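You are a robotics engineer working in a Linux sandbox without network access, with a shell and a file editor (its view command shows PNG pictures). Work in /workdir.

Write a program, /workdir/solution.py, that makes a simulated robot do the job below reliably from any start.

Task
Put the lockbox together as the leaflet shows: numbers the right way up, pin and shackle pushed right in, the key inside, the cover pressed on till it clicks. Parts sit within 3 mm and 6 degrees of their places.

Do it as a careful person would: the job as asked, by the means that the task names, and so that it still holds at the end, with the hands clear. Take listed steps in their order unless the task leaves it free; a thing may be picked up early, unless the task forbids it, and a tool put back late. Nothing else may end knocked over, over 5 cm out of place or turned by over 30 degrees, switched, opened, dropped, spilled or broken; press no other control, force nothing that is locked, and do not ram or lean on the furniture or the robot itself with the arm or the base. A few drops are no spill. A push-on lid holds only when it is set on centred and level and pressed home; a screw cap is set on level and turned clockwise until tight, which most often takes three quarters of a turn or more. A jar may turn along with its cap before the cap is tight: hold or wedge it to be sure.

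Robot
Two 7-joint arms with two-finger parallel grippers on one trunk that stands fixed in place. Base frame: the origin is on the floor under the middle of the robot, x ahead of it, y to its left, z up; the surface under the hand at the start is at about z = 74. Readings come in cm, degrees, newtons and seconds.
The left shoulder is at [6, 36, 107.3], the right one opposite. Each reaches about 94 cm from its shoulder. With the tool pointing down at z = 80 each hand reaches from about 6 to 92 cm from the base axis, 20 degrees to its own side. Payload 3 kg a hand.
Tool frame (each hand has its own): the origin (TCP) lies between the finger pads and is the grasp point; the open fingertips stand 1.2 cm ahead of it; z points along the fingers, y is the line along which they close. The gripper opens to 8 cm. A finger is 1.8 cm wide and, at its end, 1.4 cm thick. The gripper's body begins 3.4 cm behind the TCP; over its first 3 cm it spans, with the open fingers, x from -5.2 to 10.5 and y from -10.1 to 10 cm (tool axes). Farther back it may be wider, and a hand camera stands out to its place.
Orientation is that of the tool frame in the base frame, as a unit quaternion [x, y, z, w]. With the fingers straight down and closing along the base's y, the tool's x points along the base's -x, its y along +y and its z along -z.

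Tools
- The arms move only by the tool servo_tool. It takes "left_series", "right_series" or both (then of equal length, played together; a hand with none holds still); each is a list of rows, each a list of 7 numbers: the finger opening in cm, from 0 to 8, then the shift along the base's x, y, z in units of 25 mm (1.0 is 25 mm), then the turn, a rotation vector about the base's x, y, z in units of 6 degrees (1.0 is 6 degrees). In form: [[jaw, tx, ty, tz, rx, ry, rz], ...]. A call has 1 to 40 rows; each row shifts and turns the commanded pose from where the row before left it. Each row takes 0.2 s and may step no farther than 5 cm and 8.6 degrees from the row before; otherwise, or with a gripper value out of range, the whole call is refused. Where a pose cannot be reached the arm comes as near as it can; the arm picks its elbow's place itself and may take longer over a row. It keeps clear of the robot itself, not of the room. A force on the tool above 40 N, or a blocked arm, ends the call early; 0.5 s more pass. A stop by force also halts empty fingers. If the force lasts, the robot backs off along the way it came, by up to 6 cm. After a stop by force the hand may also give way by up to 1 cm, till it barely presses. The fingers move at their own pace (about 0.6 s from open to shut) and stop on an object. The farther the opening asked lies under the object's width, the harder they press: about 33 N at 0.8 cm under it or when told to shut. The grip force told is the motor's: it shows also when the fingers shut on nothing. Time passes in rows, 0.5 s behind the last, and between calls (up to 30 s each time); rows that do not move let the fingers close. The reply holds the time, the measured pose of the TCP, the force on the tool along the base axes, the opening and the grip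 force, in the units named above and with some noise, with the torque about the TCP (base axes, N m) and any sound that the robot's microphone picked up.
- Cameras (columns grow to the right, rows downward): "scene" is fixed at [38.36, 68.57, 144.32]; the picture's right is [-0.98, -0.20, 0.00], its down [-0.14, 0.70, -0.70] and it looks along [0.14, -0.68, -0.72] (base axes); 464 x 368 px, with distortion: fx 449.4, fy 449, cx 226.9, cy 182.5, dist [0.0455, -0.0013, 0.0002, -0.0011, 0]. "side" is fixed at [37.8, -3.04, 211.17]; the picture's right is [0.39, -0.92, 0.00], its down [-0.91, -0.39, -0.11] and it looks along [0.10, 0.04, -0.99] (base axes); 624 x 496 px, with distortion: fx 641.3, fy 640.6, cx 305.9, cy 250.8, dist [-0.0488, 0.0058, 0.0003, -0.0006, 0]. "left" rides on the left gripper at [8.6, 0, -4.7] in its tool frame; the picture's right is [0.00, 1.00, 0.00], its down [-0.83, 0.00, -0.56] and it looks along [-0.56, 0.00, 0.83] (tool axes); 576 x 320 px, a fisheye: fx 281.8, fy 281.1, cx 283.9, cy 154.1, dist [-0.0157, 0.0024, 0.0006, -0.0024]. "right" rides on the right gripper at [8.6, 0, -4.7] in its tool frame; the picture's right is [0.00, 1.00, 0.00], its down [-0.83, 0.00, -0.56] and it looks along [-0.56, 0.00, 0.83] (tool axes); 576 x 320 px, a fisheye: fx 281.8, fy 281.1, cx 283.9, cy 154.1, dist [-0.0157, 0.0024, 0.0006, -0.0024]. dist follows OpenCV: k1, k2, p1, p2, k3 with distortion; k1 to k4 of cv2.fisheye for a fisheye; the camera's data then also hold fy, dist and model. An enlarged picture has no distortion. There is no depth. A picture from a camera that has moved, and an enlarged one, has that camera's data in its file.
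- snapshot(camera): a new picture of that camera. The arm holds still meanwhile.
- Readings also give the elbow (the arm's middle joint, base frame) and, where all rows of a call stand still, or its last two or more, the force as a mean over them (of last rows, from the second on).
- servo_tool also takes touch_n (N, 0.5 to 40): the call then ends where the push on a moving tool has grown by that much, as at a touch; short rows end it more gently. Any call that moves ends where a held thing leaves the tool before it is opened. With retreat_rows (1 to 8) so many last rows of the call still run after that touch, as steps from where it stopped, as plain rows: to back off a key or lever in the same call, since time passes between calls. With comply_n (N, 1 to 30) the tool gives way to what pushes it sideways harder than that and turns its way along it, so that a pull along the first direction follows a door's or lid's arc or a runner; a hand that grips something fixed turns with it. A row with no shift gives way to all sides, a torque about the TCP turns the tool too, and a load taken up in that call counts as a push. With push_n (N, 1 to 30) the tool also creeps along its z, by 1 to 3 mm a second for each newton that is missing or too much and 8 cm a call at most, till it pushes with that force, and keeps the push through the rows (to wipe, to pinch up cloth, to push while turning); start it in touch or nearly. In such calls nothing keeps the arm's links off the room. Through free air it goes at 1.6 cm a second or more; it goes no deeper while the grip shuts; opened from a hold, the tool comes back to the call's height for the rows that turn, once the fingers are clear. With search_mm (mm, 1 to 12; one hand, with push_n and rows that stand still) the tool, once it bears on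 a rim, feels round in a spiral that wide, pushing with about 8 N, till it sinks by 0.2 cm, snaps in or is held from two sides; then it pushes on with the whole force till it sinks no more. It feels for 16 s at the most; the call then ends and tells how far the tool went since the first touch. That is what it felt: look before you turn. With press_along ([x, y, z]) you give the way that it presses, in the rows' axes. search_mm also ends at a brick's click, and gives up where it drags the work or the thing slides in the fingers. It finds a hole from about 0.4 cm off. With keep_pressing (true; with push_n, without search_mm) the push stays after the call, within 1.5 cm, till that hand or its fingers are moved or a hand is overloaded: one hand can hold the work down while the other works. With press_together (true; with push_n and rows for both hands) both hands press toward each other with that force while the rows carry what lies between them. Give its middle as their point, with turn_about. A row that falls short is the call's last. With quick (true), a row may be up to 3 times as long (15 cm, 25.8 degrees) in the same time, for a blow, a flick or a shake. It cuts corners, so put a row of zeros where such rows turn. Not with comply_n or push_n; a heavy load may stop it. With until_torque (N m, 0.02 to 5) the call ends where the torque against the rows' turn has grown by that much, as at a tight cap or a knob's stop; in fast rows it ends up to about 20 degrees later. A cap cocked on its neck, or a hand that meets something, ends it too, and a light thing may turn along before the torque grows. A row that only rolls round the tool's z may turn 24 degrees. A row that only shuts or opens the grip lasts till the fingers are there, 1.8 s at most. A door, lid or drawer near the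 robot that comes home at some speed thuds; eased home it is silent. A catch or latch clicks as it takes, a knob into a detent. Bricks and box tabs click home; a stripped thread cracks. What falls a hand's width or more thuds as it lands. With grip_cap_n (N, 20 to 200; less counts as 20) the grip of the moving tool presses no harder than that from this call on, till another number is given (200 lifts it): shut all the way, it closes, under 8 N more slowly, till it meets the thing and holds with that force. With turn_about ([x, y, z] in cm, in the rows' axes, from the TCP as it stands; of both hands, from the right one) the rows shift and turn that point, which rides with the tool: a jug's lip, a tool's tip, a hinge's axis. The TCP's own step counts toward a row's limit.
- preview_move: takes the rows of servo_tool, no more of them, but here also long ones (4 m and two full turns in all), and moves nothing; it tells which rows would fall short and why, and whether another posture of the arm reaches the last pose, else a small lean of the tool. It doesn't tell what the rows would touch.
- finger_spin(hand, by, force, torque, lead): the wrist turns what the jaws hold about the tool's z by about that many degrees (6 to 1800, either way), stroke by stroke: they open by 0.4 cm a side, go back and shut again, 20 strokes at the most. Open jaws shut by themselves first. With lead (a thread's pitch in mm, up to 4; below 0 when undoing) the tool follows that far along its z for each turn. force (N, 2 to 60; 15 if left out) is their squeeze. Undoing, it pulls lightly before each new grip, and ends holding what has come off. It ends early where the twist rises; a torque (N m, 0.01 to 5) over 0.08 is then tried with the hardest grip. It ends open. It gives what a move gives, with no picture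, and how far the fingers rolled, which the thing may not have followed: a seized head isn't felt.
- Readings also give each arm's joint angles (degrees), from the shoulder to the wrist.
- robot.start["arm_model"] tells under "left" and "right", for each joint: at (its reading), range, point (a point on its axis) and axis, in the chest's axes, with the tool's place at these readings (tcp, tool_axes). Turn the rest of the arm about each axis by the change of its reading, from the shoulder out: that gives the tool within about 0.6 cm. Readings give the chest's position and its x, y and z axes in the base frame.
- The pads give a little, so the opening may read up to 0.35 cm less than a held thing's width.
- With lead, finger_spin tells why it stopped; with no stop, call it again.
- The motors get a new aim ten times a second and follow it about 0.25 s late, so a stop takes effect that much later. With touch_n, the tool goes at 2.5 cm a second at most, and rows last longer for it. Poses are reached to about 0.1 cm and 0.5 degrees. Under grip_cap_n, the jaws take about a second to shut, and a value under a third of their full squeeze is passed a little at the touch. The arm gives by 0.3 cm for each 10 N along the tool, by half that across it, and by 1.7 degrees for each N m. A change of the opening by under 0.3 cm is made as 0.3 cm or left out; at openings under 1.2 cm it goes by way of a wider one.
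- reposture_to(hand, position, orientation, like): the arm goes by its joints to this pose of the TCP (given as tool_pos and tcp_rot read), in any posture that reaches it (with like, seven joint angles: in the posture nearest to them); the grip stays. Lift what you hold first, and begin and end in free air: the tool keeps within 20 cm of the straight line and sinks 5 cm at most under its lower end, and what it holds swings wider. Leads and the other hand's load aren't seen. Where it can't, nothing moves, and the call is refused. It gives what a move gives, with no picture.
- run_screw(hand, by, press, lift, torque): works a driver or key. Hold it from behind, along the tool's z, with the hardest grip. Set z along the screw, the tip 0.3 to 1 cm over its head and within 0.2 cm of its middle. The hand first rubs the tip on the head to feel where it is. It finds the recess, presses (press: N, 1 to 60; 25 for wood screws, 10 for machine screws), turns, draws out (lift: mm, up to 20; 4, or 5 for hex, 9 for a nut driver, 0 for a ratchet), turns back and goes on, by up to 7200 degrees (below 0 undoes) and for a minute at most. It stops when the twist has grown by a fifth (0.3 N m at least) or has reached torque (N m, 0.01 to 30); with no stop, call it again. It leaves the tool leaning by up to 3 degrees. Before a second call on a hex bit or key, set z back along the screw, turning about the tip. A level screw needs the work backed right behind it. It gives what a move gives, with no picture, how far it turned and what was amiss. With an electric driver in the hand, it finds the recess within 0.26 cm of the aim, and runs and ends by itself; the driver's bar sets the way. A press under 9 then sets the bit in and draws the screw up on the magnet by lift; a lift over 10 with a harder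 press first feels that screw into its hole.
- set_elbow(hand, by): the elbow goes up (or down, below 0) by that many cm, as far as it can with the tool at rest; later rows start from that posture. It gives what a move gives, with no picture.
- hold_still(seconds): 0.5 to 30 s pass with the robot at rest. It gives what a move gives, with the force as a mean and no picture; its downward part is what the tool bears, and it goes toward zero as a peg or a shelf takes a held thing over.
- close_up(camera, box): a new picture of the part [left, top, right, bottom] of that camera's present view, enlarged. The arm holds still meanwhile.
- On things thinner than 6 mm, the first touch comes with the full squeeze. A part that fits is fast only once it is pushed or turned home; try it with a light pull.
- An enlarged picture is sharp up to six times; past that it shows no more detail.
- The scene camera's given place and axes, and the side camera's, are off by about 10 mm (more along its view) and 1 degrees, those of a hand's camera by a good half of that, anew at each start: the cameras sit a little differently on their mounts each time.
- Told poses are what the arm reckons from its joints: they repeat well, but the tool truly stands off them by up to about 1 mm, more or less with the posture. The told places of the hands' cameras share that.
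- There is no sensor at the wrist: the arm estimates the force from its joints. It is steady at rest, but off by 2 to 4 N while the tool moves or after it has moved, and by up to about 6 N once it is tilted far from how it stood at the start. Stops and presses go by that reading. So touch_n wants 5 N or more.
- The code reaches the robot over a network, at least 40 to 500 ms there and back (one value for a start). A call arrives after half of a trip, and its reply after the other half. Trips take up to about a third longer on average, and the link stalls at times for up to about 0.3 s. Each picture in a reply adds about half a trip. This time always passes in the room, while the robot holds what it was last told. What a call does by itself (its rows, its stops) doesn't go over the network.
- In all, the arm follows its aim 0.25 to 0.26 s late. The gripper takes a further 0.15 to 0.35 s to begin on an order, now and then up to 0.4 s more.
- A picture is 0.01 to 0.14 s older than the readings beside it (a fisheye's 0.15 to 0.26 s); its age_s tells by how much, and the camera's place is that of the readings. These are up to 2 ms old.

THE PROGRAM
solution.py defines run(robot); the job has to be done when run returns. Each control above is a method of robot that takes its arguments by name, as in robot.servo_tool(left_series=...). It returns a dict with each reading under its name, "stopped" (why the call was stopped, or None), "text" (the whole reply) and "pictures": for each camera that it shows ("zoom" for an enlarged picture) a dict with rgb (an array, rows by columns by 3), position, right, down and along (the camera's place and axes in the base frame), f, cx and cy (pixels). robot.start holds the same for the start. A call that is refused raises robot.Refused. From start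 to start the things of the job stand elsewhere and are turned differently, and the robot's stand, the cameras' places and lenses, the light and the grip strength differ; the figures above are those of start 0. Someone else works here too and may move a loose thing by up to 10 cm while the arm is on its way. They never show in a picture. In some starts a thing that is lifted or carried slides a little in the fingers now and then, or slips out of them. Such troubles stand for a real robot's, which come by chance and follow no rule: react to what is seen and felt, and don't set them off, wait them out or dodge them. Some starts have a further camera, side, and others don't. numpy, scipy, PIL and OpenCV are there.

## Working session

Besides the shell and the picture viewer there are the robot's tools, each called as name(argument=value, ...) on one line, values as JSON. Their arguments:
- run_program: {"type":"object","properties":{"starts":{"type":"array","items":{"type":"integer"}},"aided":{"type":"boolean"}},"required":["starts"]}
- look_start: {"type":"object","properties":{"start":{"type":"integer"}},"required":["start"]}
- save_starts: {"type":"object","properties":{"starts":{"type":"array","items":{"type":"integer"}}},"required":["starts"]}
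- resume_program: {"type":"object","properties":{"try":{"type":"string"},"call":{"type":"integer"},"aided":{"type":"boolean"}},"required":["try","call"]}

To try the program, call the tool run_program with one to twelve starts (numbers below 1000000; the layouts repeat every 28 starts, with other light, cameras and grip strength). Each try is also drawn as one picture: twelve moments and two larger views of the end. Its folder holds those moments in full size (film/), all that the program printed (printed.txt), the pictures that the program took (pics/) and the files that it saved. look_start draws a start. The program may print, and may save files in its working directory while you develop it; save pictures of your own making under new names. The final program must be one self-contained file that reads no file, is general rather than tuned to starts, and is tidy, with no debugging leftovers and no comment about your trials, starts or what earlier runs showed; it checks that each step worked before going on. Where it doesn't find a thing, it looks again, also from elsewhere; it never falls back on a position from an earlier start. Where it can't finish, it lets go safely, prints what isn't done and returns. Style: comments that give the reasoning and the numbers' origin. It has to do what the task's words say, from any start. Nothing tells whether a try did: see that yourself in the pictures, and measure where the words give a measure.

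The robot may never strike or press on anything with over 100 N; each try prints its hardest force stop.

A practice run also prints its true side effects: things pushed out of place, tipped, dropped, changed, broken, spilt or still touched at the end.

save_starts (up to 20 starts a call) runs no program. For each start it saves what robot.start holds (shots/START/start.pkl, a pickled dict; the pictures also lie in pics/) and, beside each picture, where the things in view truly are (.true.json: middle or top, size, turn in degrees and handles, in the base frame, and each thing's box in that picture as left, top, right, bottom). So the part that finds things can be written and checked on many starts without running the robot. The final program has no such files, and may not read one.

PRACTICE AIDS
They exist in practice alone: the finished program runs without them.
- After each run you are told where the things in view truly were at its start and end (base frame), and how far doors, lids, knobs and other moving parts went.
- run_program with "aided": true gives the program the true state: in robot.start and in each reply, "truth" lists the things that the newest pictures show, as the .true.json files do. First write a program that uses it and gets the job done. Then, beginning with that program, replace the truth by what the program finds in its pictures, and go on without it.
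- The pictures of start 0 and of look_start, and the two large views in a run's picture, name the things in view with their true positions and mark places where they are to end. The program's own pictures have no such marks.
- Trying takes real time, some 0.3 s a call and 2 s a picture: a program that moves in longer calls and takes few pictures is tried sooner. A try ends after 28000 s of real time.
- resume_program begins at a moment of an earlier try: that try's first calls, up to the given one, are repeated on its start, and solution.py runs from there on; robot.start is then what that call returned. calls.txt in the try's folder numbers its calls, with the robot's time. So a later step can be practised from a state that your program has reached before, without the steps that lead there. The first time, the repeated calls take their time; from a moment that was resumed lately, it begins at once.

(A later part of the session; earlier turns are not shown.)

```bash
cd /workdir && cat src/80_job.py
```

```text
# ---------------------------------------------------------------------------
# The job
# ---------------------------------------------------------------------------

TABLE = 74.0  # about; it is felt before anything is measured
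TOUCH = 6.0  # N; the force reading alone wanders by up to 4 N
MOST_MOVES = 60  # the job takes about twelve


class Job:
    def __init__(self, robot):
        self.robot, self.arms = robot, [Arm(robot, "left"), Arm(robot, "right")]
        self.table, self.felt = TABLE, False
        self.scene, self.surveys = None, 0
        self.done = []  # steps that were seen to have worked
        self.doubted = []  # rests and poses for which a close look didn't find what an overview had shown
        self.mishaps = []  # arms and their poses at which something went wrong
        self.handled = set()  # parts that have been lifted, and so may have fallen
        self.searches = Counter()  # how often a step's part has been missed
        self.move, self.G = None, None  # what is in a hand, and how
        self.origin = None  # where that can be put back; None while it sticks in the case's wall
        self.parting = []  # a further overview, of where a hand last lost or gave up a part

    def todo(self):
        return [step for step in STEPS if step not in self.done]

    def planner(self):
        return Planner(self.arms, self.scene, self.todo(), self.mishaps)

    # --- getting about

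    def travel(self, arm, goal):
        for other in self.arms:
            if other is not arm or (arm.twist() > 45 and not self.move):
                self.park(other)
        self.cross(arm, goal)

    def park(self, arm):
        if gap(arm.T, arm.standby)[0] > 1:
            try:
                self.cross(arm, arm.standby)
            except NoWay:
                # By its joints the arm swings wide, so it first gets as far from everything as it can.
                arm.move(raised(arm.T, max(0, arm.standby[2, 3] - arm.T[2, 3])))
                arm.move(shift(45 - arm.T[0, 3], 0, 0) @ arm.T)
                arm.unwind()
        if arm.twist() > 25:
            arm.unwind()

    def cross(self, arm, goal):
        """Up, across and down, as low as everything on the way allows."""
        points, carried = np.r_[HAND_POINTS, finger_points(arm.jaw)], []
        if self.move and self.move.arm is arm:
            carried = self.scene.along_with(self.move.thing)
            self.scene.put(self.move.thing, arm.T @ inverse(self.G))
            points = np.r_[points, *(carry(inverse(arm.T) @ t.T, body_points(t.part, 1.0)) for t in carried)]
        heights = self.scene.heights(carried, 1.0) if self.scene else np.full(MAP_SHAPE, self.table)
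        for bends in self.routes(arm, goal, carried):
            # The lowest level clears the case, wherever someone may have pushed it.
            for level in (4.5, 6, 9, 16, 29):
                way = [raised(T, max(0, self.table + level - carry(T, points)[:, 2].min()))
                       for T in (arm.T, *bends, goal)]
                if all(clears(carry(T, points), heights) for a, b in zip(way, way[1:]) for T in arm.path(a, b, 2.0)):
                    if arm.reaches(*way, goal):
                        return arm.go(*way, goal, step=2.0 if carried else 4.0)
                    break
        self.mishaps.append((arm, goal))
        raise NoWay(f"the {arm.name} hand finds no way")

    def routes(self, arm, goal, carried):
        """Lists of poses to go by. A load keeps over bare table where it can: it does no harm there if it falls."""
        if carried:
            poses = [arm.T, *arm.path(arm.T, goal, 1.0)]
            start, end = ((T @ inverse(self.G))[:3, 3] for T in (arm.T, goal))

            def bends(spots):
                gone = np.cumsum(np.linalg.norm(np.diff([start, *spots, end], axis=0)[:, :2], axis=1))
                turned = [poses[round((len(poses) - 1) * length / gone[-1])] for length in gone[:-1]]
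                return [shift(*(spot - (T @ inverse(self.G))[:3, 3])[:2], 0) @ T for spot, T in zip(spots, turned)]

            detours = map(bends, self.scene.detours(carried, start, end))
            yield from itertools.islice((way for way in detours if all(map(arm.comfortable, way))), 0, 12, 3)
        yield []
        # In the middle of its reach an arm has room to turn, away from the leaflet and from the trunk.
        for x in (50, 42):
            yield [shift(x - T[0, 3], 0, 0) @ T for T in (arm.T, goal)]
            yield [shift(x - T[0, 3], 20 * arm.side - T[1, 3], 0) @ T for T in (arm.T, goal)]

    def lower(self, arm, goal, slack, step=0.3, force=TOUCH):
        """Comes down to a pose, feeling its way, and tells whether it got to within slack of it."""
        arm.move(goal, step=step, touch_n=force)
        if self.move and arm.width < self.move.grip.width - 0.3:
            raise Trouble(f"the {self.move.thing.part.name} has slipped")
        return arm.T[2, 3] - goal[2, 3] < slack

    # --- surveying

    def prepare(self):
        for arm in self.arms:
            # The pads need a plain background, and another place gives them another one.
            for place in (arm.standby, shift(8, -12 * arm.side, -4) @ arm.standby):
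                if arm.calibration < 0.5:
                    self.travel(arm, place)
                    arm.calibrate()

    def overview(self, arm, x, y, pitch):
        """A wide picture with the camera 38 cm above the table."""
        arm.jaw = 8.0
        T = hand_pose((x, y, 0), 0, pitch)
        self.travel(arm, raised(T, self.table + 38 - (T @ arm.mount)[2, 3]))
        return arm.look_in((124, 0, 444, 300))

    def survey(self):
        """Maps the table, each time from somewhat other places."""
        left, right = self.arms
        aside = (0, 5, -5)[self.surveys % 3]
        self.surveys += 1
        near, ahead = self.overview(left, 36, aside, 30), self.overview(left, 38, 5, -20)
        places = [(left, 58, 0, 15), (left, 70, 17, 8), (left, 58, 28, 15), (left, 36, 28, 30),
                  (right, 36, -28, 30), (right, 58, -28, 15), (right, 70, -17, 8), *self.parting]
        views = [near]
        for arm, x, y, pitch in places:
            with contextlib.suppress(NoWay):
                views.append(self.overview(arm, x, y + aside, pitch))

        def scene():
            leaflet = find_leaflet(ahead, self.table)
            return Scene(views, leaflet.T if leaflet.score > 0.4 else None,
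                         find_near_edge(near, self.table), self.table)

        before, self.scene = self.scene and self.scene.case, scene()
        if not self.felt:
            self.feel_table(right)
            self.scene = scene()
        self.scene.find([CASE_STANDING], 1, self.doubted)
        case, todo = self.scene.case, self.todo()
        if not case:
            return
        if before and todo == STEPS[-1:] and case.T[:3, 0] @ before.T[:3, 0] < -0.9:
            case.T = case.T @ turn(Z, 180)  # under the cover it looks the same either way round
        for step in self.done:
            self.scene.add(Thing(step.part, None, step.at(case.T)))
        tried = [step for step in todo if step.part is todo[0].part and step.part in self.handled]
        if tried or (todo and self.done):
            self.review(right, tried)
        for part, rests in RESTS.items():
            steps = [step for step in self.todo() if step.part is part]
            # The longer a part is missed, the fainter a likeness is worth a closer look.
            least = LEAST_SCORE * 0.8 ** sum(self.searches[step] for step in steps)
            self.scene.find(rests, len(steps) - len(self.scene.of(part)), self.doubted, least)
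            for thing in self.scene.of(part) if part in self.handled - {COVER} else ():
                if thing.rest.lift is not None and self.scene.wood[footprint(*thing.box(), 1.2)].any():
                    self.inspect(self.arms[int(thing.T[1, 3] < 0)], thing)

    def feel_table(self, arm):
        room = self.scene.room(self.scene.heights())
        spots = level_grid(range(36, 60), range(-30, 5), self.table).reshape(-1, 3)
        T = hand_pose(spots[room[cells(spots)].argmax()] + TIP * Z, 0)
        arm.jaw = 2.0
        self.travel(arm, raised(T, 2.5))
        # Bare fingertips and the table hardly give, so they meet at only 1 mm a second.
        if arm.move(raised(T, -2.5), step=0.02, touch_n=TOUCH):
            self.table = arm.T[2, 3] - TIP
        self.felt = True
        arm.go(raised(arm.T, HOVER))

    def around(self, target, first):
        """Brings a hand's camera over a place, then to two of its sides; it yields the arm each time."""
        heights, sides = self.scene.heights(margin=1.0), []
        for pitch in (28, 8, 8):
            for arm, yaw in itertools.product(sorted(self.arms, key=lambda arm: arm is not first), (0, 90, -90, 180)):
                T = arm.aimed(target[:3, 3], 21, yaw_of(target) + yaw, pitch)
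                if (yaw, pitch) not in sides and has_room(arm, T, 8.0, heights):
                    sides.append((yaw, pitch))
                    arm.jaw = 8.0
                    with contextlib.suppress(NoWay):
                        self.travel(arm, T)
                        yield arm
                        break

    def inspect(self, first, thing):
        """Tells whether a thing that may have fallen by a block lies on the table, or on the block, or leans on it."""
        scene, rest = self.scene, thing.table_rest
        place, reach = pose(thing.T[:3, 3]), np.array([1, 1, 0]) * max(thing.part.high) + (2.5, 2.5, 1.5)
        views = [arm.look(corners(place, -reach, reach)) for arm in self.around(place, first)]
        if len(views) > 1:
            found = measure_fallen(thing.part, scene.on_table(thing.T, rest), views, [scene.case.box()])
            self.believe(thing, found)
            level = scene.on_table(found.T, rest)
            propped = found.T[2, 3] > level[2, 3] + 0.3 or gap(found.T, level)[1] > 8
            thing.T, thing.rest = (found.T, ON_WOOD[thing.part]) if propped else (level, rest)

    def believe(self, thing, found):
        if found.score < lying(thing.part).seen:
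            self.doubted.append((thing.rest, thing.T))
            raise Trouble(f"the {thing.part.name} isn't where it was seen")

    def review(self, first, steps):
        """Sees whether the parts of these steps are in their places, and notes those that got only part way.
        The earlier ones may have been disturbed, so they are looked at too, unless the cover may hide them."""
        case, scene, covered = self.scene.case, self.scene, STEPS[-1] in steps
        steps = steps if covered else steps + self.done
        views, places, screens = {step: [] for step in steps}, {}, []
        for arm in self.around(case.T @ pose(Y), first):
            screens, correction = screens + arm.fingers(), np.eye(4)
            if not covered:
                # Each view is tied to the case, which takes out the errors of arm and camera.
                seen = measure(CASE, case.T, arm.look(corners(*case.box(), 1.0)), 0.6, 4, arm.fingers())
                self.believe(case, seen)
                correction = case.T @ inverse(seen.T)
            for step in list(views):
                ends = [step.at(case.T, offset) for offset in ((0, 0, 0), step.way) if offset is not None]
                margin = 2.5 if step.part is COVER else 0.8
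                view = arm.look(np.concatenate([corners(T, step.part.low, step.part.high, margin) for T in ends]))
                view.camera = correction @ view.camera
                views[step].append(view)
                places[step], home = find_in_case(step, case.T, views[step], screens)
                if home and (step.part is not COVER or any(arm.clicked for arm in self.arms)):
                    del views[step]
            if not views:
                break
        self.done = [step for step in STEPS if step not in views and step in (*self.done, *steps)]
        scene.things = [thing for thing in scene.things if thing.rest]
        for step in self.done:
            scene.add(Thing(step.part, None, step.at(case.T)))
        for step in views:
            if places.get(step) is not None:
                scene.add(Thing(step.part, ON_CASE[step.part], places[step]))

    # --- measuring

    def locate(self, arm, thing, radius, screens=()):
        """Measures a thing from where the hand is. Someone may have moved it since it was last seen."""
        view, screens = arm.look(corners(*thing.box(), radius + 0.4)), [*arm.fingers(), *screens]
        if thing.part is COVER:
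            found = measure_tilted(COVER, thing.T, [view], screens)
        else:
            loose = thing.rest.lift is None
            found = measure(lying(thing.part), thing.T if loose else self.scene.on_table(thing.T, thing.rest), view,
                            radius, radius * (16 if thing.part is WHEEL else 7),
                            screens + [self.scene.case.box()] * (thing.part is not CASE), LOOSE if loose else FLAT)
        if thing.part is CASE and found.score < 0.75 and found.score < case_reversed(found.T, view, screens):
            found = Fit(found.T, 0.0)
        self.believe(thing, found)
        if not thing.read:
            thing.read = True
            found = found if digits_upright(view, found.T) > 0 else Fit(found.T @ turn(Z, 180), found.score)
        self.scene.put(thing, found.T)

    def locate_case(self, arm):
        part = self.move.thing.part
        held = arm.T @ inverse(self.G), part.low, (*part.high[:2], 0.35) if part is COVER else part.high
        self.locate(arm, self.scene.case, 0.75, [held])
        return self.scene.case.T

    def check_hold(self, arm):
        """Measures how the part sits in the fingers; it may have slid between the pads."""
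        part, grip = self.move.thing.part, self.move.grip
        if abs(arm.width - grip.width) > 0.3:
            raise Trouble(f"the {part.name} has slipped")
        view = arm.look(corners(arm.T @ inverse(self.G), part.low, part.high, 1.0))
        found = measure_held(part, arm.T @ inverse(self.G), view, arm.fingers())
        if found.score < part.seen:
            raise Trouble(f"the {part.name} isn't in the fingers as it was taken")
        self.G = inverse(found.T) @ arm.T
        distance, angle = gap(self.G, grip.G)
        ends = corners(np.eye(4), part.low, part.high)
        sunk = abs((carry(inverse(self.G), ends) - carry(inverse(grip.G), ends))[:, 2]).max()
        # The fingertips reach only 0.3 cm beyond the middle of the shackle's rod,
        # and pass only 0.3 cm from the wheel in the next cradle.
        if (distance > 0.9 or angle > 9 or (part is SHACKLE and sunk > 0.3)
                or (part is WHEEL and (abs(self.G[0, 3]) > 0.24 or angle > 4))):
            raise Trouble(f"the {part.name} has slid far in the fingers")
        # One camera judges the height of a thin part less well than the table did that it was taken from.
        if part in (PIN, SHACKLE) and sunk < 0.22:
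            self.G = grip.G @ inverse(as_pose(as_six(inverse(self.G) @ grip.G) * (1, 1, 0, 0, 0, 1)))

    # --- taking and setting down

    def approach(self, move):
        hover = raised(move.thing.T @ move.grip.G, HOVER)
        move.arm.jaw = move.grip.opening
        distance, angle = gap(move.arm.T, hover)
        if distance > 1.5 or angle > 10 or abs(move.arm.width - move.arm.jaw) > 0.2 or not move.thing.read:
            self.travel(move.arm, hover)
            self.locate(move.arm, move.thing, 1.05)

    def take(self, move):
        arm, thing, grip = move.arm, move.thing, move.grip
        self.approach(move)
        # A last look with the fingertips just above the part, where the camera errs least.
        arm.go(raised(thing.T @ grip.G, 3.2), step=2.0)
        self.locate(arm, thing, 0.3)
        goal = thing.T @ grip.G
        arm.go(raised(goal, 3.1), step=0.5)
        if not self.lower(arm, goal, 0.25, 0.4):
            self.mishaps.append((arm, goal))
            raise Trouble(f"the fingers were stopped on their way to the {thing.part.name}")
        arm.set_jaw(grip.width - 1 if grip.width > 1.5 else 0)  # 0.8 cm under its width gives the full squeeze
        if abs(arm.width - grip.width) > 0.3:
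            self.mishaps.append((arm, goal))
            arm.set_jaw(grip.opening)
            raise Trouble(f"the fingers didn't close on the {thing.part.name} as they should")
        # The pads centre the part, but its height in them is what the hand had reached.
        self.G = inverse(thing.T) @ raised(goal, arm.T[2, 3] - goal[2, 3])
        self.move, self.origin = move._replace(grip=replace(grip, G=self.G)), thing.T
        self.handled.add(thing.part)
        if thing.rest in (ON_CASE[PIN], ON_CASE[SHACKLE]):
            self.draw_out(arm, next(step for step in STEPS if step.part is thing.part))
        arm.go(raised(arm.T, 2.5), step=0.7)

    def draw_out(self, arm, step):
        """Levels a part that hangs in its hole, and pulls it clear of the wall."""
        C, out = self.scene.case.T, unit(step.way)
        depth = carry(inverse(C), self.origin[:3, 3]) @ out - step.home[:3, 3] @ out
        self.origin = None
        arm.go(step.at(C, depth * out) @ self.G, step=0.3)
        arm.go(step.at(C, step.way + out) @ self.G, step=0.4)
        self.origin = self.scene.on_table(step.at(C, step.way + out), ON_TABLE[step.part])

    def set_down(self, place):
        arm, thing = self.move.arm, self.move.thing
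        self.travel(arm, raised(place @ self.G, 5))
        if not self.lower(arm, raised(place @ self.G, -0.3 if thing.part is COVER else -0.05), 0.8):
            self.mishaps.append((arm, place @ self.G))
            raise Trouble(f"something is in the way of the {thing.part.name}")
        self.scene.put(thing, place)
        self.let_go(self.move.grip.opening)

    def relocate(self, move):
        thing = move.thing
        stood_up = thing.flat
        self.take(move)
        self.set_down(move.place)
        thing.rest, thing.read = ON_TABLE[thing.part], thing.read and not stood_up
        self.scene.put(thing, self.scene.on_table(thing.T, thing.rest))

    def drag(self, move):
        """The pads hold a part better than the table does, so it goes along under them."""
        arm, start = move.arm, move.thing.T @ move.grip.G
        arm.jaw = 0.0
        self.travel(arm, raised(start, 4))
        if not self.lower(arm, raised(start, -0.8), 1.3):
            self.mishaps.append((arm, start))
            raise Trouble(f"the fingers were stopped on their way to the {move.thing.part.name}")
        self.handled.add(move.thing.part)
        arm.move(pose((move.place - move.thing.T)[:3, 3]) @ arm.T, step=0.3, push_n=TOUCH)
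        arm.go(raised(arm.T, 4), step=0.6)
        self.survey()

    def let_go(self, opening):
        arm, self.move = self.move.arm, None
        arm.set_jaw(opening)
        arm.go(raised(arm.T, 3.2), step=0.6)

    # --- the steps

    def install(self, step):
        arm, thing = self.move.arm, self.move.thing
        for off in [np.zeros(3), *(sign * feeler for feeler in step.feelers for sign in (1, -1))]:
            # Part and case are measured from one pose, so that the camera's errors mostly cancel.
            self.travel(arm, step.station(self.scene.case.T, self.G) @ self.G)
            self.check_hold(arm)
            C = self.locate_case(arm) @ pose(off)
            if self.put_in(arm, step, C) if step.way is None else self.push_in(arm, step, C):
                break
        else:
            raise Trouble(f"the {step.name} doesn't go in")
        thing.rest, thing.T = None, step.at(self.scene.case.T)
        expected = [*self.done, step]
        self.review(arm, [step])
        for each in expected:
            if each not in self.done:
                raise Trouble(f"the {each.name} isn't in its place")

    def put_in(self, arm, step, C):
        home, over = step.at(C) @ self.G, step.at(C, step.over) @ self.G
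        arm.go(over, step=1.5)
        if step.part is WHEEL:
            placed, opening = self.seat(arm, raised(home, 0.05)), 3.3  # the compartment leaves no room to open wider
        elif step.part is KEY:
            # The fingers don't fit into the pocket, so the key falls its last 1.4 cm.
            placed, opening = self.lower(arm, raised(home, 1.45), 0.3), 3.2
        else:
            placed, opening = self.press_on(arm, home), 3.0
        if placed:
            self.let_go(opening)
        else:
            arm.go(over, step=0.6)
        return placed

    def seat(self, arm, home):
        """On a wheel's last centimetre its cradle centres it, which may take more than a touch."""
        self.lower(arm, home, 0.3)
        height = arm.T[2, 3] - home[2, 3]
        return height < 0.3 or (height < 1.1 and self.lower(arm, home, 0.3, 0.15, 2 * TOUCH))

    def push_in(self, arm, step, C):
        start = step.at(C, step.way) @ self.G
        arm.go(raised(start, 3), step=1.5)
        if not self.lower(arm, start, 0.3, 0.5):
            return False
        arm.go(start, step=0.3)
        origin, self.origin = self.origin, None
        if self.slide_home(arm, step):
            self.let_go(self.move.grip.opening)
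            return True
        out = C[:3, :3] @ unit(step.way)
        arm.go(pose(out * ((start - arm.T)[:3, 3] @ out + 0.3)) @ arm.T, step=0.4)
        self.origin = origin
        return False

    def slide_home(self, arm, step):
        """Pushes in strokes. The case slides at about 5 N, too little to feel, so it is watched instead:
        it has to stay put until the part is home, and then go along with it."""
        case = self.scene.case
        out = case.T[:3, :3] @ unit(step.way)

        def depth():
            return (arm.T @ inverse(self.G) - step.at(case.T))[:3, 3] @ out

        for stroke in (1.7, 2.2, 2.2, 3, 3):
            last = depth() < stroke
            before, stroke = depth(), depth() + 0.4 if last else stroke
            arm.move(pose(-out * stroke) @ arm.T, step=0.2, touch_n=15)
            view = arm.look(corners(*case.box(), 1.0))
            slid = measure_slide(CASE, case.T, view, -out, np.arange(-0.3, stroke + 0.3, 0.05), arm.fingers())
            if slid.score < 0.3:
                return False
            self.scene.put(case, slid.T)
            if last or depth() > before - stroke + 0.5:
                return depth() < 0.35
        return False

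    def press_on(self, arm, home):
        """Chamfers under the cover centre it from 1.5 cm above home on, which takes more than a touch. Its catches
        then snap at 18 to 30 N; the robot stops by itself at 40. After each stop the hand eases off."""
        for each in self.arms:
            each.clicked = False
        arm.go(raised(home, 1.8), step=0.5)
        for force in (15, 25, 31, 35):
            arm.move(raised(home, -1.2), step=0.1, touch_n=force)
            if arm.clicked or arm.T[2, 3] - home[2, 3] > 0.75:
                break
        if arm.clicked:
            arm.move(raised(arm.T, 0.1), step=0.1)
        return arm.clicked

    # --- all of it

    def advance(self):
        """Makes one move toward the next step, and tells whether it is worth going on."""
        step = self.todo()[0]
        if self.scene.case and self.leans_on_case(step.part) and self.move_aside(self.scene.case):
            self.survey()
            return True
        if not self.scene.case or not self.scene.of(step.part):
            return self.look_for(step)
        move = self.planner().next_move()
        if not move:
            print(f"there is no way to get at the {step.name}; looking again")
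            self.doubted += [(thing.rest, thing.T) for thing in self.scene.of(step.part)]
            return self.look_for(step)
        if move.grip.width and not move.thing.read:
            self.approach(move)
        elif move.place is None:
            self.take(move)
            self.install(step)
        elif move.grip.width:
            self.relocate(move)
        else:
            self.drag(move)
        return True

    def look_for(self, step):
        """Looks again, from elsewhere and with the things moved aside that a part may lean on or lie under."""
        hiders = [None, *((CASE, COVER) if step.part in self.handled else (COVER, CASE)), None, None]
        self.searches[step] += 1
        if self.searches[step] > len(hiders):
            print(f"the {step.name if self.scene.case else 'case'} is nowhere that a hand could take it")
            return False
        for thing in self.scene.of(hiders[self.searches[step] - 1]) if self.scene.case else ():
            self.move_aside(thing)
        self.survey()
        return True

    def leans_on_case(self, part):
        """A fallen part that was seen by the case, but doesn't fit there from close by, is likely to lean on it."""
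        near = footprint(*self.scene.case.box(), 2.5)
        return part in self.handled and any(rest.part is part and near[cells(T[:3, 3])] for rest, T in self.doubted)

    def move_aside(self, thing):
        move, near = self.planner().aside(thing), footprint(*thing.box(), 2.5)
        if move:
            self.relocate(move)
            self.doubted = [(rest, T) for rest, T in self.doubted if not near[cells(T[:3, 3])]]
        return move is not None

    def holding(self):
        arm = self.move.arm
        return arm.width > arm.jaw + 0.2 and not arm.lost()

    def withdraw(self):
        """Puts back what is still held, or else down where it is, and lifts the hands clear."""
        if self.move and self.origin is not None and self.holding():
            with contextlib.suppress(Trouble):
                self.set_down(self.origin)
        if self.move:
            arm, grip, aloft = self.move.arm, self.move.grip, self.origin is not None and self.holding()
            self.move, self.parting = None, [(arm, np.clip(arm.T[0, 3], 36, 70), arm.T[1, 3], 25)]
            if aloft and abs(arm.force[2]) < TOUCH:
                arm.move(raised(arm.T, self.table - arm.T[2, 3]), step=0.3, touch_n=TOUCH)
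            arm.set_jaw(min(grip.opening, grip.width + 0.35))
        for arm in self.arms:
            if arm.T[2, 3] < self.table + 10:
                arm.move(raised(arm.T, self.table + 10 - arm.T[2, 3]), step=0.8)

    def work(self):
        surveyed = False
        for _ in range(MOST_MOVES):
            try:
                if not surveyed:
                    self.withdraw()
                    self.prepare()
                    self.survey()
                    surveyed = True
                if not (self.todo() and self.advance()):
                    break
            except (Trouble, self.robot.Refused) as trouble:
                print(f"{trouble}; looking again")
                surveyed = False
        for finish in (self.withdraw, *(functools.partial(self.park, arm) for arm in self.arms)):
            with contextlib.suppress(Trouble, self.robot.Refused):
                finish()


def run(robot):
    job = Job(robot)
    job.work()
    print("not done: " + ", ".join(step.name for step in job.todo()) if job.todo() else "the lockbox is together")
```

```bash
cd /workdir && cat src/70_plan.py; cat dbg.py; cat build.sh brief.sh show.sh
```

```text
# ---------------------------------------------------------------------------
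# Planning: which arm takes what, in which grip, and where it goes
# ---------------------------------------------------------------------------

HOVER = 8.0  # from this far above a grip the camera has the part in the middle of its picture
ELBOW_ROOM = 3.0  # left round what is set down: a finger and its way to open


@dataclass(frozen=True, eq=False)
class Grip:
    G: np.ndarray  # the tool's pose in the part's frame
    width: float  # of the part between the pads
    opening: float
    cost: float  # 0 if the part can go into the case in this grip
    settle: np.ndarray = field(default_factory=lambda: np.eye(4))  # from how the part is to lie to how it is let go


def grips(at, yaws, width, opening, cost=0):
    """Upright grips with the TCP at `at`, and leaning ones whose fingertips come just as far down."""
    for yaw in yaws:
        for lean in (0, 12, -12, 24, -24, 36, -36):
            rise = TIP * (math.cos(math.radians(lean)) - 1) + 0.9 * abs(math.sin(math.radians(lean)))
            yield Grip(at @ hand_pose((0, 0, rise), yaw, lean), width, opening, cost + abs(lean) / 12)


def over_pin(x):
    """Upright over a point of a pin that lies on its head and its tip, the fingertips just off the table."""
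    return shift(x, 0, 0) @ turn(Y, 3.3) @ shift(0, 0, TIP + 0.09 - carry(PIN_LYING.lift, x * X)[2])


def standing_up(yaw):
    """A flat wheel is taken with the hand leaning one way and let go with it leaning the other way, each as far
    as the hand clears the table. It is then 11 degrees short of upright, and would take 21 to fall back."""
    G = inverse(WHEEL_FLAT.lift) @ turn(Z, yaw) @ hand_pose((0.32, 0, 1.57), 0, 48)
    return Grip(G, 3.0, 4.4, 1, pose(0.15 * Z, (hand_pose((0, 0, 0), 0, -31) @ inverse(G))[:3, :3]))


STANDING_UP = [standing_up(yaw) for yaw in range(0, 360, 20)]
GRIPS = {
    # Over its centre of mass, beside the pin's head once that is in the way, or above a block that stands close by.
    CASE: [grip for y, z, cost in ((0.3, -1.2, 0), (2.6, -1.2, 2.5), (-2.2, -1.2, 3), (0.3, 0.12, 3.5))
           for grip in grips(shift(0, y, z), (90, -90), 7.8, 8.0, cost)],
    # Between the case's other wheels there is room for the fingers only on a wheel's rim.
    WHEEL: [*grips(shift(0, 0, 0.65), (0, 180), 3.0, 4.0), *grips(shift(0, 0, 0.65), (90, -90), 1.2, 2.2, 1)],
    # Pin and shackle go in with the camera on the case's side, where it sees both. The pin's head
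    # is taken so far out that the fingers clear the case when it is home.
    PIN: [*grips(over_pin(4.15), (0,), 1.2, 2.4), *grips(over_pin(4.15), (180,), 1.2, 2.4, 1),
          *grips(over_pin(0), (0, 180), 0.46, 1.6, 3), *grips(over_pin(-2), (0, 180), 0.46, 1.6, 4)],
    SHACKLE: [*grips(shift(0, 1.2, 0.9), (90,), 5.1, 6.3), *grips(shift(0, 1.2, 0.9), (-90,), 5.1, 6.3, 1),
              *grips(shift(0, -0.5, 0.9), (90, -90), 5.1, 6.3, 1), *grips(shift(0, -2.2, 0.9), (90, -90), 5.1, 6.3, 2)],
    KEY: [*grips(shift(-1.56, 0, 1.15), (0, 180), 2.5, 3.6)],
    COVER: [*grips(shift(0, -2.67, 1.75), (0, 180), 1.25, 3.0)],
}
# Above these points of a part the shut fingertips can bear on it.
BEARINGS = {KEY: [(-1.56, 0, 0)], PIN: [(3.8, 0, 0), (-2, 0, 0)], WHEEL: [(0, 0, 0)],
            SHACKLE: [(0, 3.75, 0), *((x, y, 0) for x in (LEG, -LEG) for y in (1, -3))]}


@dataclass(frozen=True, eq=False)
class Step:
    name: str
    part: Part
    home: np.ndarray  # the part's pose in the finished case
    over: tuple  # from there to where it is clear of the case's top
    feelers: tuple  # if it is stopped, it is tried this far off, in turn: about as far as its place takes it from
    way: np.ndarray = None  # from home to where a part that is pushed in from the side starts

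    def at(self, C, offset=(0, 0, 0)):
        return C @ pose(offset) @ self.home

    def station(self, C, G):
        """Where the part is held while it and the case are measured: beside the case, where it stands
        out against the table. The camera is then over the case, or leans so as to see it."""
        if self.way is None:
            beside = -np.sign(G[0, 0]) * (CASE.high[0] + self.part.high[0] + 1.1)
            return self.at(C, self.over + (beside - self.home[0, 3]) * X)
        return self.at(C, self.way + self.over) @ G @ turn(Y, 30) @ inverse(G)


# In the leaflet's order. Pin and shackle start with their tips 0.5 cm before the wall.
STEPS = [*(Step(f"wheel {k + 1}", WHEEL, pose(AXLE + x * X), (0, 0, 3.9), (0.12 * X,)) for k, x in enumerate(CRADLES)),
         Step("pin", PIN, pose(AXLE + 0.85 * X), (0, 0, 4.5), (0.18 * Z, 0.18 * Y, 0.35 * Z), 8.1 * X),
         Step("shackle", SHACKLE, shift(0, 8.5, -1.82), (0, 0, 4.5), (0.18 * Z, 0.18 * X, 0.35 * Z), 3.95 * Y),
         Step("key", KEY, shift(0, -5.1, -1.25), (0, 0, 3.2), ()),
         Step("cover", COVER, np.eye(4), (0, 0, 3.3), (0.12 * X, 0.12 * Y))]


def find_in_wall(step, C, views, screens):
    """A pin or shackle, and how far it is from home. If it was let go on its way in, it sags about the mouth
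    of its hole, at most till it meets the table. None if it rather lies on the table before the hole."""
    part, out, length, found = lying(step.part), unit(step.way), max(step.way), []
    mouth = C @ pose(np.where(out, CASE.high, step.home[:3, 3])) @ turn(Z, 90 * out[1])
    screens = [*screens, (C, CASE.low, CASE.high)]
    fall = step.home[2, 3] - CASE.low[2] - part.high[2]
    for depth in np.arange(-0.15, length - 0.5, 0.1):
        level = inverse(mouth) @ step.at(C, depth * out)
        sag = min(3 + 9 * depth, math.degrees(fall / corners(level, part.low, part.high)[:, 0].max()) + 1) / 2
        moves = turn(Y, sag) @ grid(0, 0, 0, 0, (sag, 1.5), (sag / 2, 1.5))
        best = search(mounted(part.edges, level), mouth, views, moves, part.channel, 0.08, screens)
        found.append((Fit(best.T @ level, best.score), depth))
    best, depth = max(found, key=lambda candidate: candidate[0].score)
    fallen = step.at(C, step.way + (0, 0, CASE.low[2] - step.home[2, 3])) @ ON_TABLE[step.part].lift
    moves = grid((1.5, 0.15), (1.5, 0.15), 0, 0, 0, (12, 2))
    rival = search(part.edges, fallen, views, moves, part.channel, 0.08, screens)
    return (best.T, depth) if best.score > max(0.27, rival.score) else (None, length)


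def find_in_case(step, C, views, screens):
    """Where a step's part is in or on the case (None if it isn't seen there), and whether that is its place."""
    home, view = step.at(C), views[-1]
    if step.part is WHEEL:
        # In its cradle a wheel has about 0.15 cm of play. Upright digits give over 0.4, an empty cradle about 0.
        return None, max(digits_upright(view, home @ shift(x, 0, 0)) for x in (-0.15, 0, 0.15)) > 0.22
    if step.part is KEY:
        screens = [*screens, *((C, *wall) for wall in WALLS)]
        return None, contrast(KEY, measure(KEY, home, view, 0.45, 12, screens).T, view, screens) > 0.4
    if step.part is COVER:
        tilted = (measure_tilted(COVER, home @ shift(x, 0, 0), views, screens) for x in (0, -1.2, 1.2))
        for T, score in itertools.chain([measure(COVER, home, view, 0.75, 5, screens)], tilted):
            # The open case has the cover's outline too, so the letters decide: they give 0.98, the case under 0.6.
            if score > COVER.seen and contrast(replace(COVER, edges=letter_edges), T, view, screens) > 0.75:
                distance, angle = gap(T, home)
                return T, distance < 0.45 and angle < 3
        return None, False
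    T, depth = find_in_wall(step, C, views, screens)
    return T, depth < 0.45


# place: where the thing is to end on the table, or None if it goes into the case. A grip of no width drags it there.
Move = namedtuple("Move", "cost thing arm grip place")


def has_room(arm, T, opening, heights, for_fingers=None):
    """Whether a hand can come down to a pose."""
    return (arm.comfortable(T) and arm.comfortable(raised(T, HOVER)) and clears(carry(T, HAND_POINTS), heights)
            and clears(carry(T, finger_points(opening)), heights if for_fingers is None else for_fingers))


def cheapest(moves):
    return min(moves, key=lambda move: move.cost, default=None)


class Planner:
    """Finds the next move for the steps that are left. It moves nothing."""

    def __init__(self, arms, scene, steps, mishaps):
        self.arms, self.scene, self.steps, self.mishaps = arms, scene, steps, mishaps
        # By the time of a step, the parts of the earlier ones no longer lie about.
        self.spaces, gone = {}, scene.along_with(scene.case)
        for step in steps:
            gone = gone + scene.of(step.part)
            self.spaces[step] = scene.heights(gone)

    def cost(self, arm, T):
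        """An arm likes a pose in the middle of its reach, and none at which something went wrong."""
        gaps = [gap(T, where) for who, where in self.mishaps if who is arm]
        return abs(arm.stretch(T) - 45) / 50 + 1.5 * sum(distance < 1.5 and angle < 8 for distance, angle in gaps)

    def picks(self, thing, without=()):
        if self.scene.covered(thing, without):
            return []
        heights, beside = self.scene.heights(without), self.scene.heights([thing, *without], unpropped=thing)
        return [Move(grip.cost + self.cost(arm, thing.T @ grip.G), thing, arm, grip, None)
                for arm in self.arms for grip in (STANDING_UP if thing.flat else GRIPS[thing.part])
                if has_room(arm, thing.T @ grip.G, grip.opening, heights, beside)]

    def fitters(self, step, C):
        """The arms and grips with which a step can be done on a case at C."""
        heights = self.spaces[step]
        poses = [step.at(C)] if step.way is None else [step.at(C, step.way * s) for s in (1, 0, 0.5, 0.25, 0.75)]
        if not all(self.scene.top[cells(T[:3, 3])] and clears(carry(T, body_points(step.part, 0.5)), heights)
                   for T in poses):
            return []
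        return [(arm, grip) for arm in self.arms for grip in GRIPS[step.part] if not grip.cost
                and all(has_room(arm, T @ grip.G, grip.opening, heights) for T in [*poses, step.station(C, grip.G)])]

    def site_cost(self, C, picks):
        """How many parts would have to change grips for a case at C; None if a step can't be done there."""
        cost = 0
        for step in sorted(self.steps, key=lambda step: step.way is None):
            fitters = self.fitters(step, C)
            if not fitters or (step.way is not None and self.crowds(step, C)):
                return None
            cost += sum(not any((move.arm, move.grip) in fitters for move in moves)
                        for thing, moves in picks.items() if thing.part is step.part) / (3 if step.part is WHEEL else 1)
        return cost

    def crowds(self, step, C):
        """Whether what this step leaves standing out of the case would be too near to a later part."""
        taken = footprint(step.at(C), step.part.low, step.part.high, ELBOW_ROOM - 0.5)
        return any(taken[cells(carry(thing.T, grip.G[:3, 3]))] for later in self.steps[self.steps.index(step) + 1:]
                   for thing in self.scene.of(later.part) for grip in GRIPS[later.part][:1])

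    def places(self, thing, near):
        """Poses on bare table with room all round, the nearest first; the ways into the case stay free."""
        scene, rest = self.scene, ON_TABLE[thing.part]
        heights = scene.heights(scene.along_with(thing))
        for step in self.steps:
            if step.way is not None and thing.part is not CASE:
                heights[footprint(step.at(scene.case.T, step.way), step.part.low, step.part.high)] = np.inf
        room = scene.room(heights)
        outline = np.concatenate([carry(inverse(thing.T) @ other.T, body_points(other.part, 1.0))
                                  for other in scene.along_with(thing)])
        spots = level_grid(range(30, 72, 2), range(-40, 41, 2), scene.table).reshape(-1, 3)
        turns = [turn(Z, yaw_of(thing.T) + yaw) @ rest.lift for yaw in sorted(range(-180, 180, 15), key=abs)]
        for spot in sorted(spots, key=lambda spot: np.linalg.norm(spot[:2] - near)):
            if room[cells(spot)] > ELBOW_ROOM:
                for T in (pose(spot) @ turned for turned in turns):
                    if room[cells(carry(T, outline))].min() > ELBOW_ROOM:
                        yield T

    def relocation(self, thing, near, judge=lambda T: 0):
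        """The best way to set a thing down elsewhere; judge gives a place's cost, or None if it won't do."""
        picks, moves = sorted(self.picks(thing), key=lambda move: move.cost), []
        heights = self.scene.heights(self.scene.along_with(thing))
        for T in self.places(thing, near) if picks else ():
            cost = judge(T)
            pick = None if cost is None else next(
                (m for m in picks if has_room(m.arm, T @ m.grip.settle @ m.grip.G, m.grip.opening, heights)), None)
            if pick:
                T = T @ pick.grip.settle
                cost += self.cost(pick.arm, T @ pick.grip.G) + np.linalg.norm(T[:2, 3] - near) / 20
                moves.append(pick._replace(cost=pick.cost + cost, place=T))
                if len(moves) == 60:
                    break
        return cheapest(moves)

    def clearing(self, thing):
        """A way to move a neighbour that keeps the fingers from a thing."""
        for other in sorted(self.scene.things, key=lambda other: gap(other.T, thing.T)[0]):
            if other.rest and other is not thing and self.picks(thing, self.scene.along_with(other)):
                move = self.case_move() if other.part is CASE else self.aside(other)
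                if move:
                    return move
        return None

    def aside(self, thing):
        """A way to set a thing down well clear of where it is."""
        taken = footprint(*thing.box(), ELBOW_ROOM)

        def judge(T):
            if taken[cells(carry(T, body_points(thing.part, 1.0)))].any():
                return None
            return self.site_cost(T, {}) if thing.part is CASE else 0

        return self.relocation(thing, np.array([45.0, thing.T[1, 3]]), judge)

    def dragging(self, thing):
        """A way to draw a thing into the open under the shut fingertips, if that gives it clearly more room."""
        scene, part, moves = self.scene, thing.part, []
        free = thing.rest is ON_WOOD[part] or (thing.rest.lift is not None and not thing.rest.propped)
        if part not in BEARINGS or not free or scene.covered(thing, ()):
            return None
        heights, outline = scene.heights([thing], 0.1), carry(thing.T, body_points(part, 0.5))
        room, ways = scene.room(heights), level_grid(range(-9, 10), range(-9, 10), 0.0).reshape(-1, 3)
        lengths = np.linalg.norm(ways, axis=1)
        rooms = np.array([room[cells(outline + share * ways[:, None])].min(1) for share in np.linspace(0, 1, 12)])
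        gains = np.minimum(rooms[-1], ELBOW_ROOM + 0.5) - rooms[0] - 0.1 * lengths
        gains *= rooms.min(0) > np.minimum(rooms[0], 0.3) - 0.3
        half = part.high[0] if thing.flat else part.high[2]
        for top in carry(thing.T, BEARINGS[part]) + half * Z:
            # Pressed on top of a block, it might take the block along, so it then goes only a little way.
            high = top[2] > scene.table + 2 * half + 0.7
            best = (gains * (lengths < (3.2 if high else np.inf))).argmax()
            beside = scene.heights([thing], 0.1, thing) if high else heights
            for arm, yaw, (x, y) in itertools.product(self.arms, range(0, 360, 30), (
                    (0, 0), (0.6, 0), (-0.6, 0), (0, 0.9), (0, -0.9))) if gains[best] > 0.8 else ():
                T = hand_pose(top + TIP * Z, yaw) @ shift(x, y, 0)
                if all(has_room(arm, pose(share * ways[best]) @ T, 0.0, heights, beside) for share in (0, 0.5, 1)):
                    clearance = room[cells(corners(T, (-0.9, -1.45, 0), (0.9, 1.45, 0)))].min().clip(0, 0.8)
                    cost = self.cost(arm, T) + math.hypot(x, y) + 2 * (high - clearance)
                    grip = Grip(inverse(thing.T) @ T, 0, 0, 0)
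                    moves.append(Move(cost, thing, arm, grip, pose(ways[best]) @ thing.T))
        return cheapest(moves)

    def free_picks(self):
        """How each loose thing could be taken, were the case and the other wheels out of the way."""
        return {thing: self.picks(thing, self.scene.along_with(self.scene.case) + self.scene.of(WHEEL))
                for thing in self.scene.things if thing.rest}

    def case_move(self):
        picks = self.free_picks()
        # Both arms work well in front of the robot's middle.
        return self.relocation(self.scene.case, np.array([44.0, 0.0]), lambda C: self.site_cost(C, picks))

    def next_move(self):
        case, step = self.scene.case, self.steps[0]
        if self.site_cost(case.T, {}) is None:
            return self.case_move() or self.clearing(case)
        if self.steps == STEPS:
            # Moving the empty case once may save several parts a change of grip.
            move = self.case_move()
            if move and move.cost + 0.5 < self.site_cost(case.T, self.free_picks()):
                return move
        things, fitters = self.scene.of(step.part), self.fitters(step, case.T)
        for thing in things:
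            # Where two grips have failed, the map is wrong about the room.
            failures = sum(gap(where, thing.T)[0] < 5 for _, where in self.mishaps)
            move = failures % 3 == 2 and thing.table_rest is not WHEEL_STANDING and self.dragging(thing)
            if move:
                return move
        # A part from the table is taken more exactly than one that has fallen onto a block.
        direct = cheapest(move._replace(cost=move.cost + self.cost(move.arm, step.at(case.T) @ move.grip.G)
                                        + 3 * (thing.rest is ON_WOOD[step.part]))
                          for thing in things for move in self.picks(thing) if (move.arm, move.grip) in fitters)
        if direct and direct.cost < 3:
            return direct
        for thing in things:
            heights = self.scene.heights([thing])
            move = self.relocation(thing, np.array([48.0, (thing.T[1, 3] + case.T[1, 3]) / 2]), lambda T: min(
                (self.cost(arm, T @ grip.G) for arm, grip in fitters
                 if has_room(arm, T @ grip.G, grip.opening, heights)), default=None))
            if move:
                return move
        last_resorts = (way(thing) for way in (self.clearing, self.dragging) for thing in things)
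        return direct or next(filter(None, last_resorts), None)


# ===== development hooks =====
import pickle as _pk, time as _tm, traceback as _tb
np.set_printoptions(suppress=True,precision=2,linewidth=220)
MOST_MOVES=36;DROPS=[]
_TRUTH={};_LOG=[];_J=[];_ST={'n':0,'job':None,'pic':0}
class _Robot:
    def __init__(s,r): s._r=r;s.start=r.start;s.Refused=r.Refused
    def __getattr__(s,k):
        f=getattr(s._r,k)
        def g(**kw):
            job=_ST['job'];key=[q for q in kw if q.endswith('_series')]
            if k=='servo_tool' and job and job.move and _ST.get('rows') is not None:
                rows=kw[key[0]];n=_ST['rows']
                if n<len(rows):
                    _ST['rows']=None
                    if n: f(**{**kw,key[0]:rows[:n]});_ST['n']+=1
                    _ST['n']+=1;r=dict(f(**{key[0]:[[min(8,job.move.grip.width+1)]+[0]*6]*2}));r['stopped']='injected: the held thing left the tool'
                    _p('   stop INJECTED at',r[key[0][:-7]+'_tool_pos']);return r
                _ST['rows']-=len(rows)
            _ST['n']+=1;r=f(**kw)
            if k=='close_up': _ST['pic']+=1
            for t in r.get('truth') or (): _TRUTH[t['name']]=t
            if k=='servo_tool':
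                h=[l for l in r['text'].split('\n') if l.startswith('heard')]
                if r['stopped'] or h: _p('   stop',(r['stopped'] or '')[:260 if '40 N' in (r['stopped'] or '') else 90],h)
            if k=='servo_tool' and 'short' in r['text']: _p('   short',r['text'][:160].replace('\n',' '))
            if 'clock' in r: _ST['t']=r['clock']
            if k=='servo_tool':
                h='left' if 'left_series' in kw else 'right';_J.append((_ST['n'],h,r[h+'_tool_pos'],r[h+'_joint angles']))
            if k=='preview_move' and 'fall short' in r['text']: _p('   preview',r['text'][:200].replace('\n',' '))
            return r
        return g
def _p(*a):
  with open('dbg.txt','a') as f: print('[%d] %.0fs'%(_ST['n'],_ST.get('t',0)),*a,file=f)
_print=print
def print(*a,file=None):
    if file is None: _p('!!',*a);_print(*[str(x)[:70] if 'Traceback' not in str(x) else str(x)[-600:] for x in a])
    else: _print(*a,file=file)
def _note(name,view,items,screens=()):
    im=view.rgb[:,:,::-1].copy()
    for k,(m,T) in enumerate(items):
        for q in trace(m,T,view,screens).pixels:
            if abs(q).max()<5000: cv2.circle(im,tuple(np.round(q*16).astype(int)),10,[(0,0,255),(0,255,0),(255,255,0)][k%3],-1,cv2.LINE_AA,4)
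    cv2.putText(im,'%d %s'%(_ST['n'],name),(4,16),0,.55,(0,255,255),1)
    cv2.imwrite('n%03d_%s.jpg'%(_ST['n'],name.split()[0]),im,[1,80])
_look_in=Arm.look_in
def _li(s,box):
    v=_look_in(s,box);v.no=_ST['pic'];v.corr=(s.T,s.mount);return v
Arm.look_in=_li
def _rec(kind,view,**kw): _LOG.append(dict(kind=kind,no=view.no,call=_ST['n'],corr=view.corr,**kw))
_measure,_mc,_mh,_ms,_mf=measure,measure_tilted,measure_held,measure_slide,measure_fallen
def measure(part,T,view,radius,angle,screens=(),spread=FLAT):
    f=_measure(part,T,view,radius,angle,screens,spread);_p('  measure',part.name,'%.2f'%f.score,as_six(inverse(T)@f.T)[[0,1,2,5]])
    _note('%s %.2f'%(part.name,f.score),view,[(part.edges,f.T)],screens);_rec('measure',view,part=part.name,T=T,out=f.T,score=f.score,screens=screens);return f
def measure_tilted(part,T,views,screens=()):
    f=_mc(part,T,views,screens)
    if len(views)==1:
        _p('  measure cover %.2f'%f.score,as_six(inverse(T)@f.T));_note('cover %.2f'%f.score,views[0],[(COVER.edges,f.T)],screens);_rec('cover',views[0],T=T,out=f.T,score=f.score,screens=screens)
    return f
def measure_fallen(part,T,views,screens):
    f=_mf(part,T,views,screens);_p('  FALLEN',part.name,'%.2f'%f.score,len(views),f.T[:3,3],np.degrees(np.arcsin(f.T[2,:2])).round(),'off',(f.T-T)[:3,3])
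    _note('fallen %.2f'%f.score,views[-1],[(part.edges,f.T)],screens)
    _LOG.append(dict(kind='fallen',call=_ST['n'],views=[(v.no,v.corr) for v in views],part=part.name,T=T,out=f.T,score=f.score,screens=screens));return f
def measure_held(part,T,view,screens):
    f=_mh(part,T,view,screens);_p('  held',part.name,'%.2f'%f.score,as_six(inverse(view.tool)@f.T@inverse(T)@view.tool))
    _note('held %.2f'%f.score,view,[(part.edges,f.T)],screens);_rec('held',view,part=part.name,T=T,out=f.T,score=f.score,screens=screens);return f
def measure_slide(part,T,view,way,distances,screens):
    f=_ms(part,T,view,way,distances,screens);_p('  slide %.2f'%f.score,'%.2f'%((f.T-T)[:3,3]@way))
    _note('slide %.2f'%f.score,view,[(part.edges,f.T)],screens);_rec('slide',view,T=T,out=f.T,score=f.score,screens=screens,way=way);return f
def _wrap(cls,name,after=None,before=None):
    f=getattr(cls,name)
    def g(s,*a,**k):
        if before: before(s,*a,**k)
        r=f(s,*a,**k)
        if after: after(s,r,*a,**k)
        return r
    setattr(cls,name,g)
def _desc(m):
    return 'none' if not m else '%s at %s %d, %s arm, cost %.1f (grip %d lean %d) %s'%(m.thing.part.name,m.thing.T[:2,3].round(1),yaw_of(m.thing.T),m.arm.name,m.cost,m.grip.cost,np.linalg.norm(lean_and_yaw(m.thing.T@m.grip.G)[0]),'' if m.place is None else '-> %s %d'%(m.place[:2,3],yaw_of(m.place)))
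_wrap(Planner,'next_move',lambda s,r:_p('PLAN',s.steps[0].name,':',_desc(r)))
_wrap(Arm,'calibrate',lambda s,r:_p('cal',s.name,'%.2f'%s.calibration,as_six(inverse(s.told_mount)@s.mount)))
_wrap(Job,'feel_table',lambda s,r,a:_p('table %.3f'%s.table,a.force))
def _map(job,*a):
    sc=job.scene;_p('SURVEY',*['%s(%.1f %.1f %d)'%(t.part.name,*t.T[:2,3],yaw_of(t.T)) for t in sc.things if t.rest])
    h=sc.heights();im=np.zeros(MAP_SHAPE+(3,),np.uint8);im[sc.bare]=(200,200,200);k=h>job.table
    im[k]=cv2.applyColorMap(np.uint8(np.clip((h-74)*30,0,255)),cv2.COLORMAP_JET)[k];cv2.imwrite('map%03d.png'%_ST['n'],np.ascontiguousarray(im[::-1,::-1]))
    _LOG.append(dict(kind='survey',call=_ST['n'],views=[(o.view.no,o.view.corr) for o in sc.overviews],table=job.table,done=[STEPS.index(s) for s in job.done],things=[(t.part.name,t.T) for t in sc.things]))
_wrap(Job,'survey',_map)
_wrap(Job,'take',lambda s,r,m:_p('  taken, width',m.arm.width))
_wrap(Job,'lower',lambda s,r,arm,goal,*a:_p('  lowered',(arm.T-goal)[:3,3],arm.force,'rows left',_ST.get('rows')))
_wrap(Job,'slide_home',lambda s,r,arm,step:_p('  slide_home',r,as_six(inverse(step.at(s.scene.case.T))@arm.T@inverse(s.G)),arm.force))
_du=digits_upright
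def digits_upright(view,W):
    r=_du(view,W);abs(r)>.15 and _p('  digits %.2f'%r);return r
_fic=find_in_case
def find_in_case(step,C,views,screens):
    r=_fic(step,C,views,screens);_rec('review',views[-1],step=STEPS.index(step),C=C,out=r,screens=screens,camera=views[-1].camera)
    _p('  review',step.name,r[1],'' if r[0] is None else as_six(inverse(step.at(C))@r[0]))
    _note('review',views[-1],[(step.part.edges,step.at(C) if r[0] is None else r[0])],screens)
    return r
_wrap(Job,'review',lambda s,r,*a:_p('REVIEW done:',len(s.done)))
_wrap(Arm,'unwind',lambda s,r:_p('  unwound',s.name,s.joints))
_wrap(Job,'press_on',lambda s,r,arm,home:_p('  press_on',r,(arm.T-home)[:3,3],arm.force))
_wrap(Job,'__init__',lambda s,r,*a:_ST.update(job=s))
_wrap(Job,'take',None,lambda s,m:_arm_drop(m))
def _arm_drop(m):
    _ST['rows']=None
    for k,(name,rows) in enumerate(DROPS):
        if name==m.thing.part.name: _ST['rows']=rows;del DROPS[k];break
_run=run
def run(robot):
    t=_tm.time()
    try: _run(_Robot(robot))
    except Exception: print(_tb.format_exc())
    _pk.dump(_LOG,open('log.pkl','wb'));_pk.dump(_J,open('joints.pkl','wb'));_p('real %.0fs pics %d'%(_tm.time()-t,_ST['pic']))
#!/bin/bash
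# usage: build.sh [extra files appended]
cd /workdir; cat src/[0-8]*.py "$@" > solution.py; python3 -m py_compile solution.py && wc -l solution.py
#!/bin/bash
X="measure \|held .* \[\|digits\|taken\|slide [01]\|REVIEW\|unwound\|review.*True\|review.*False\|lowered\|force on the tool changed\| cal \|slide_home True\|press_on True" W=${W:-175} ./show.sh "$@" | uniq -f2
#!/bin/bash
# show.sh run [from to]
awk -F'[][]' -v a=${2:-0} -v b=${3:-99999} '$2>=a && $2<=b' runs/$1/dbg.txt | grep -v "${X:-measure \|lowered\|digits\|taken\|force on the tool changed\|slide [01]\|REVIEW}" | sed 's/; the commanded pose.*//; s/; another posture.*/ (other posture)/; s/(1 is at the shoulder)//; s/hand would fall short: row[^(]*//' | cut -c1-${W:-150}
```

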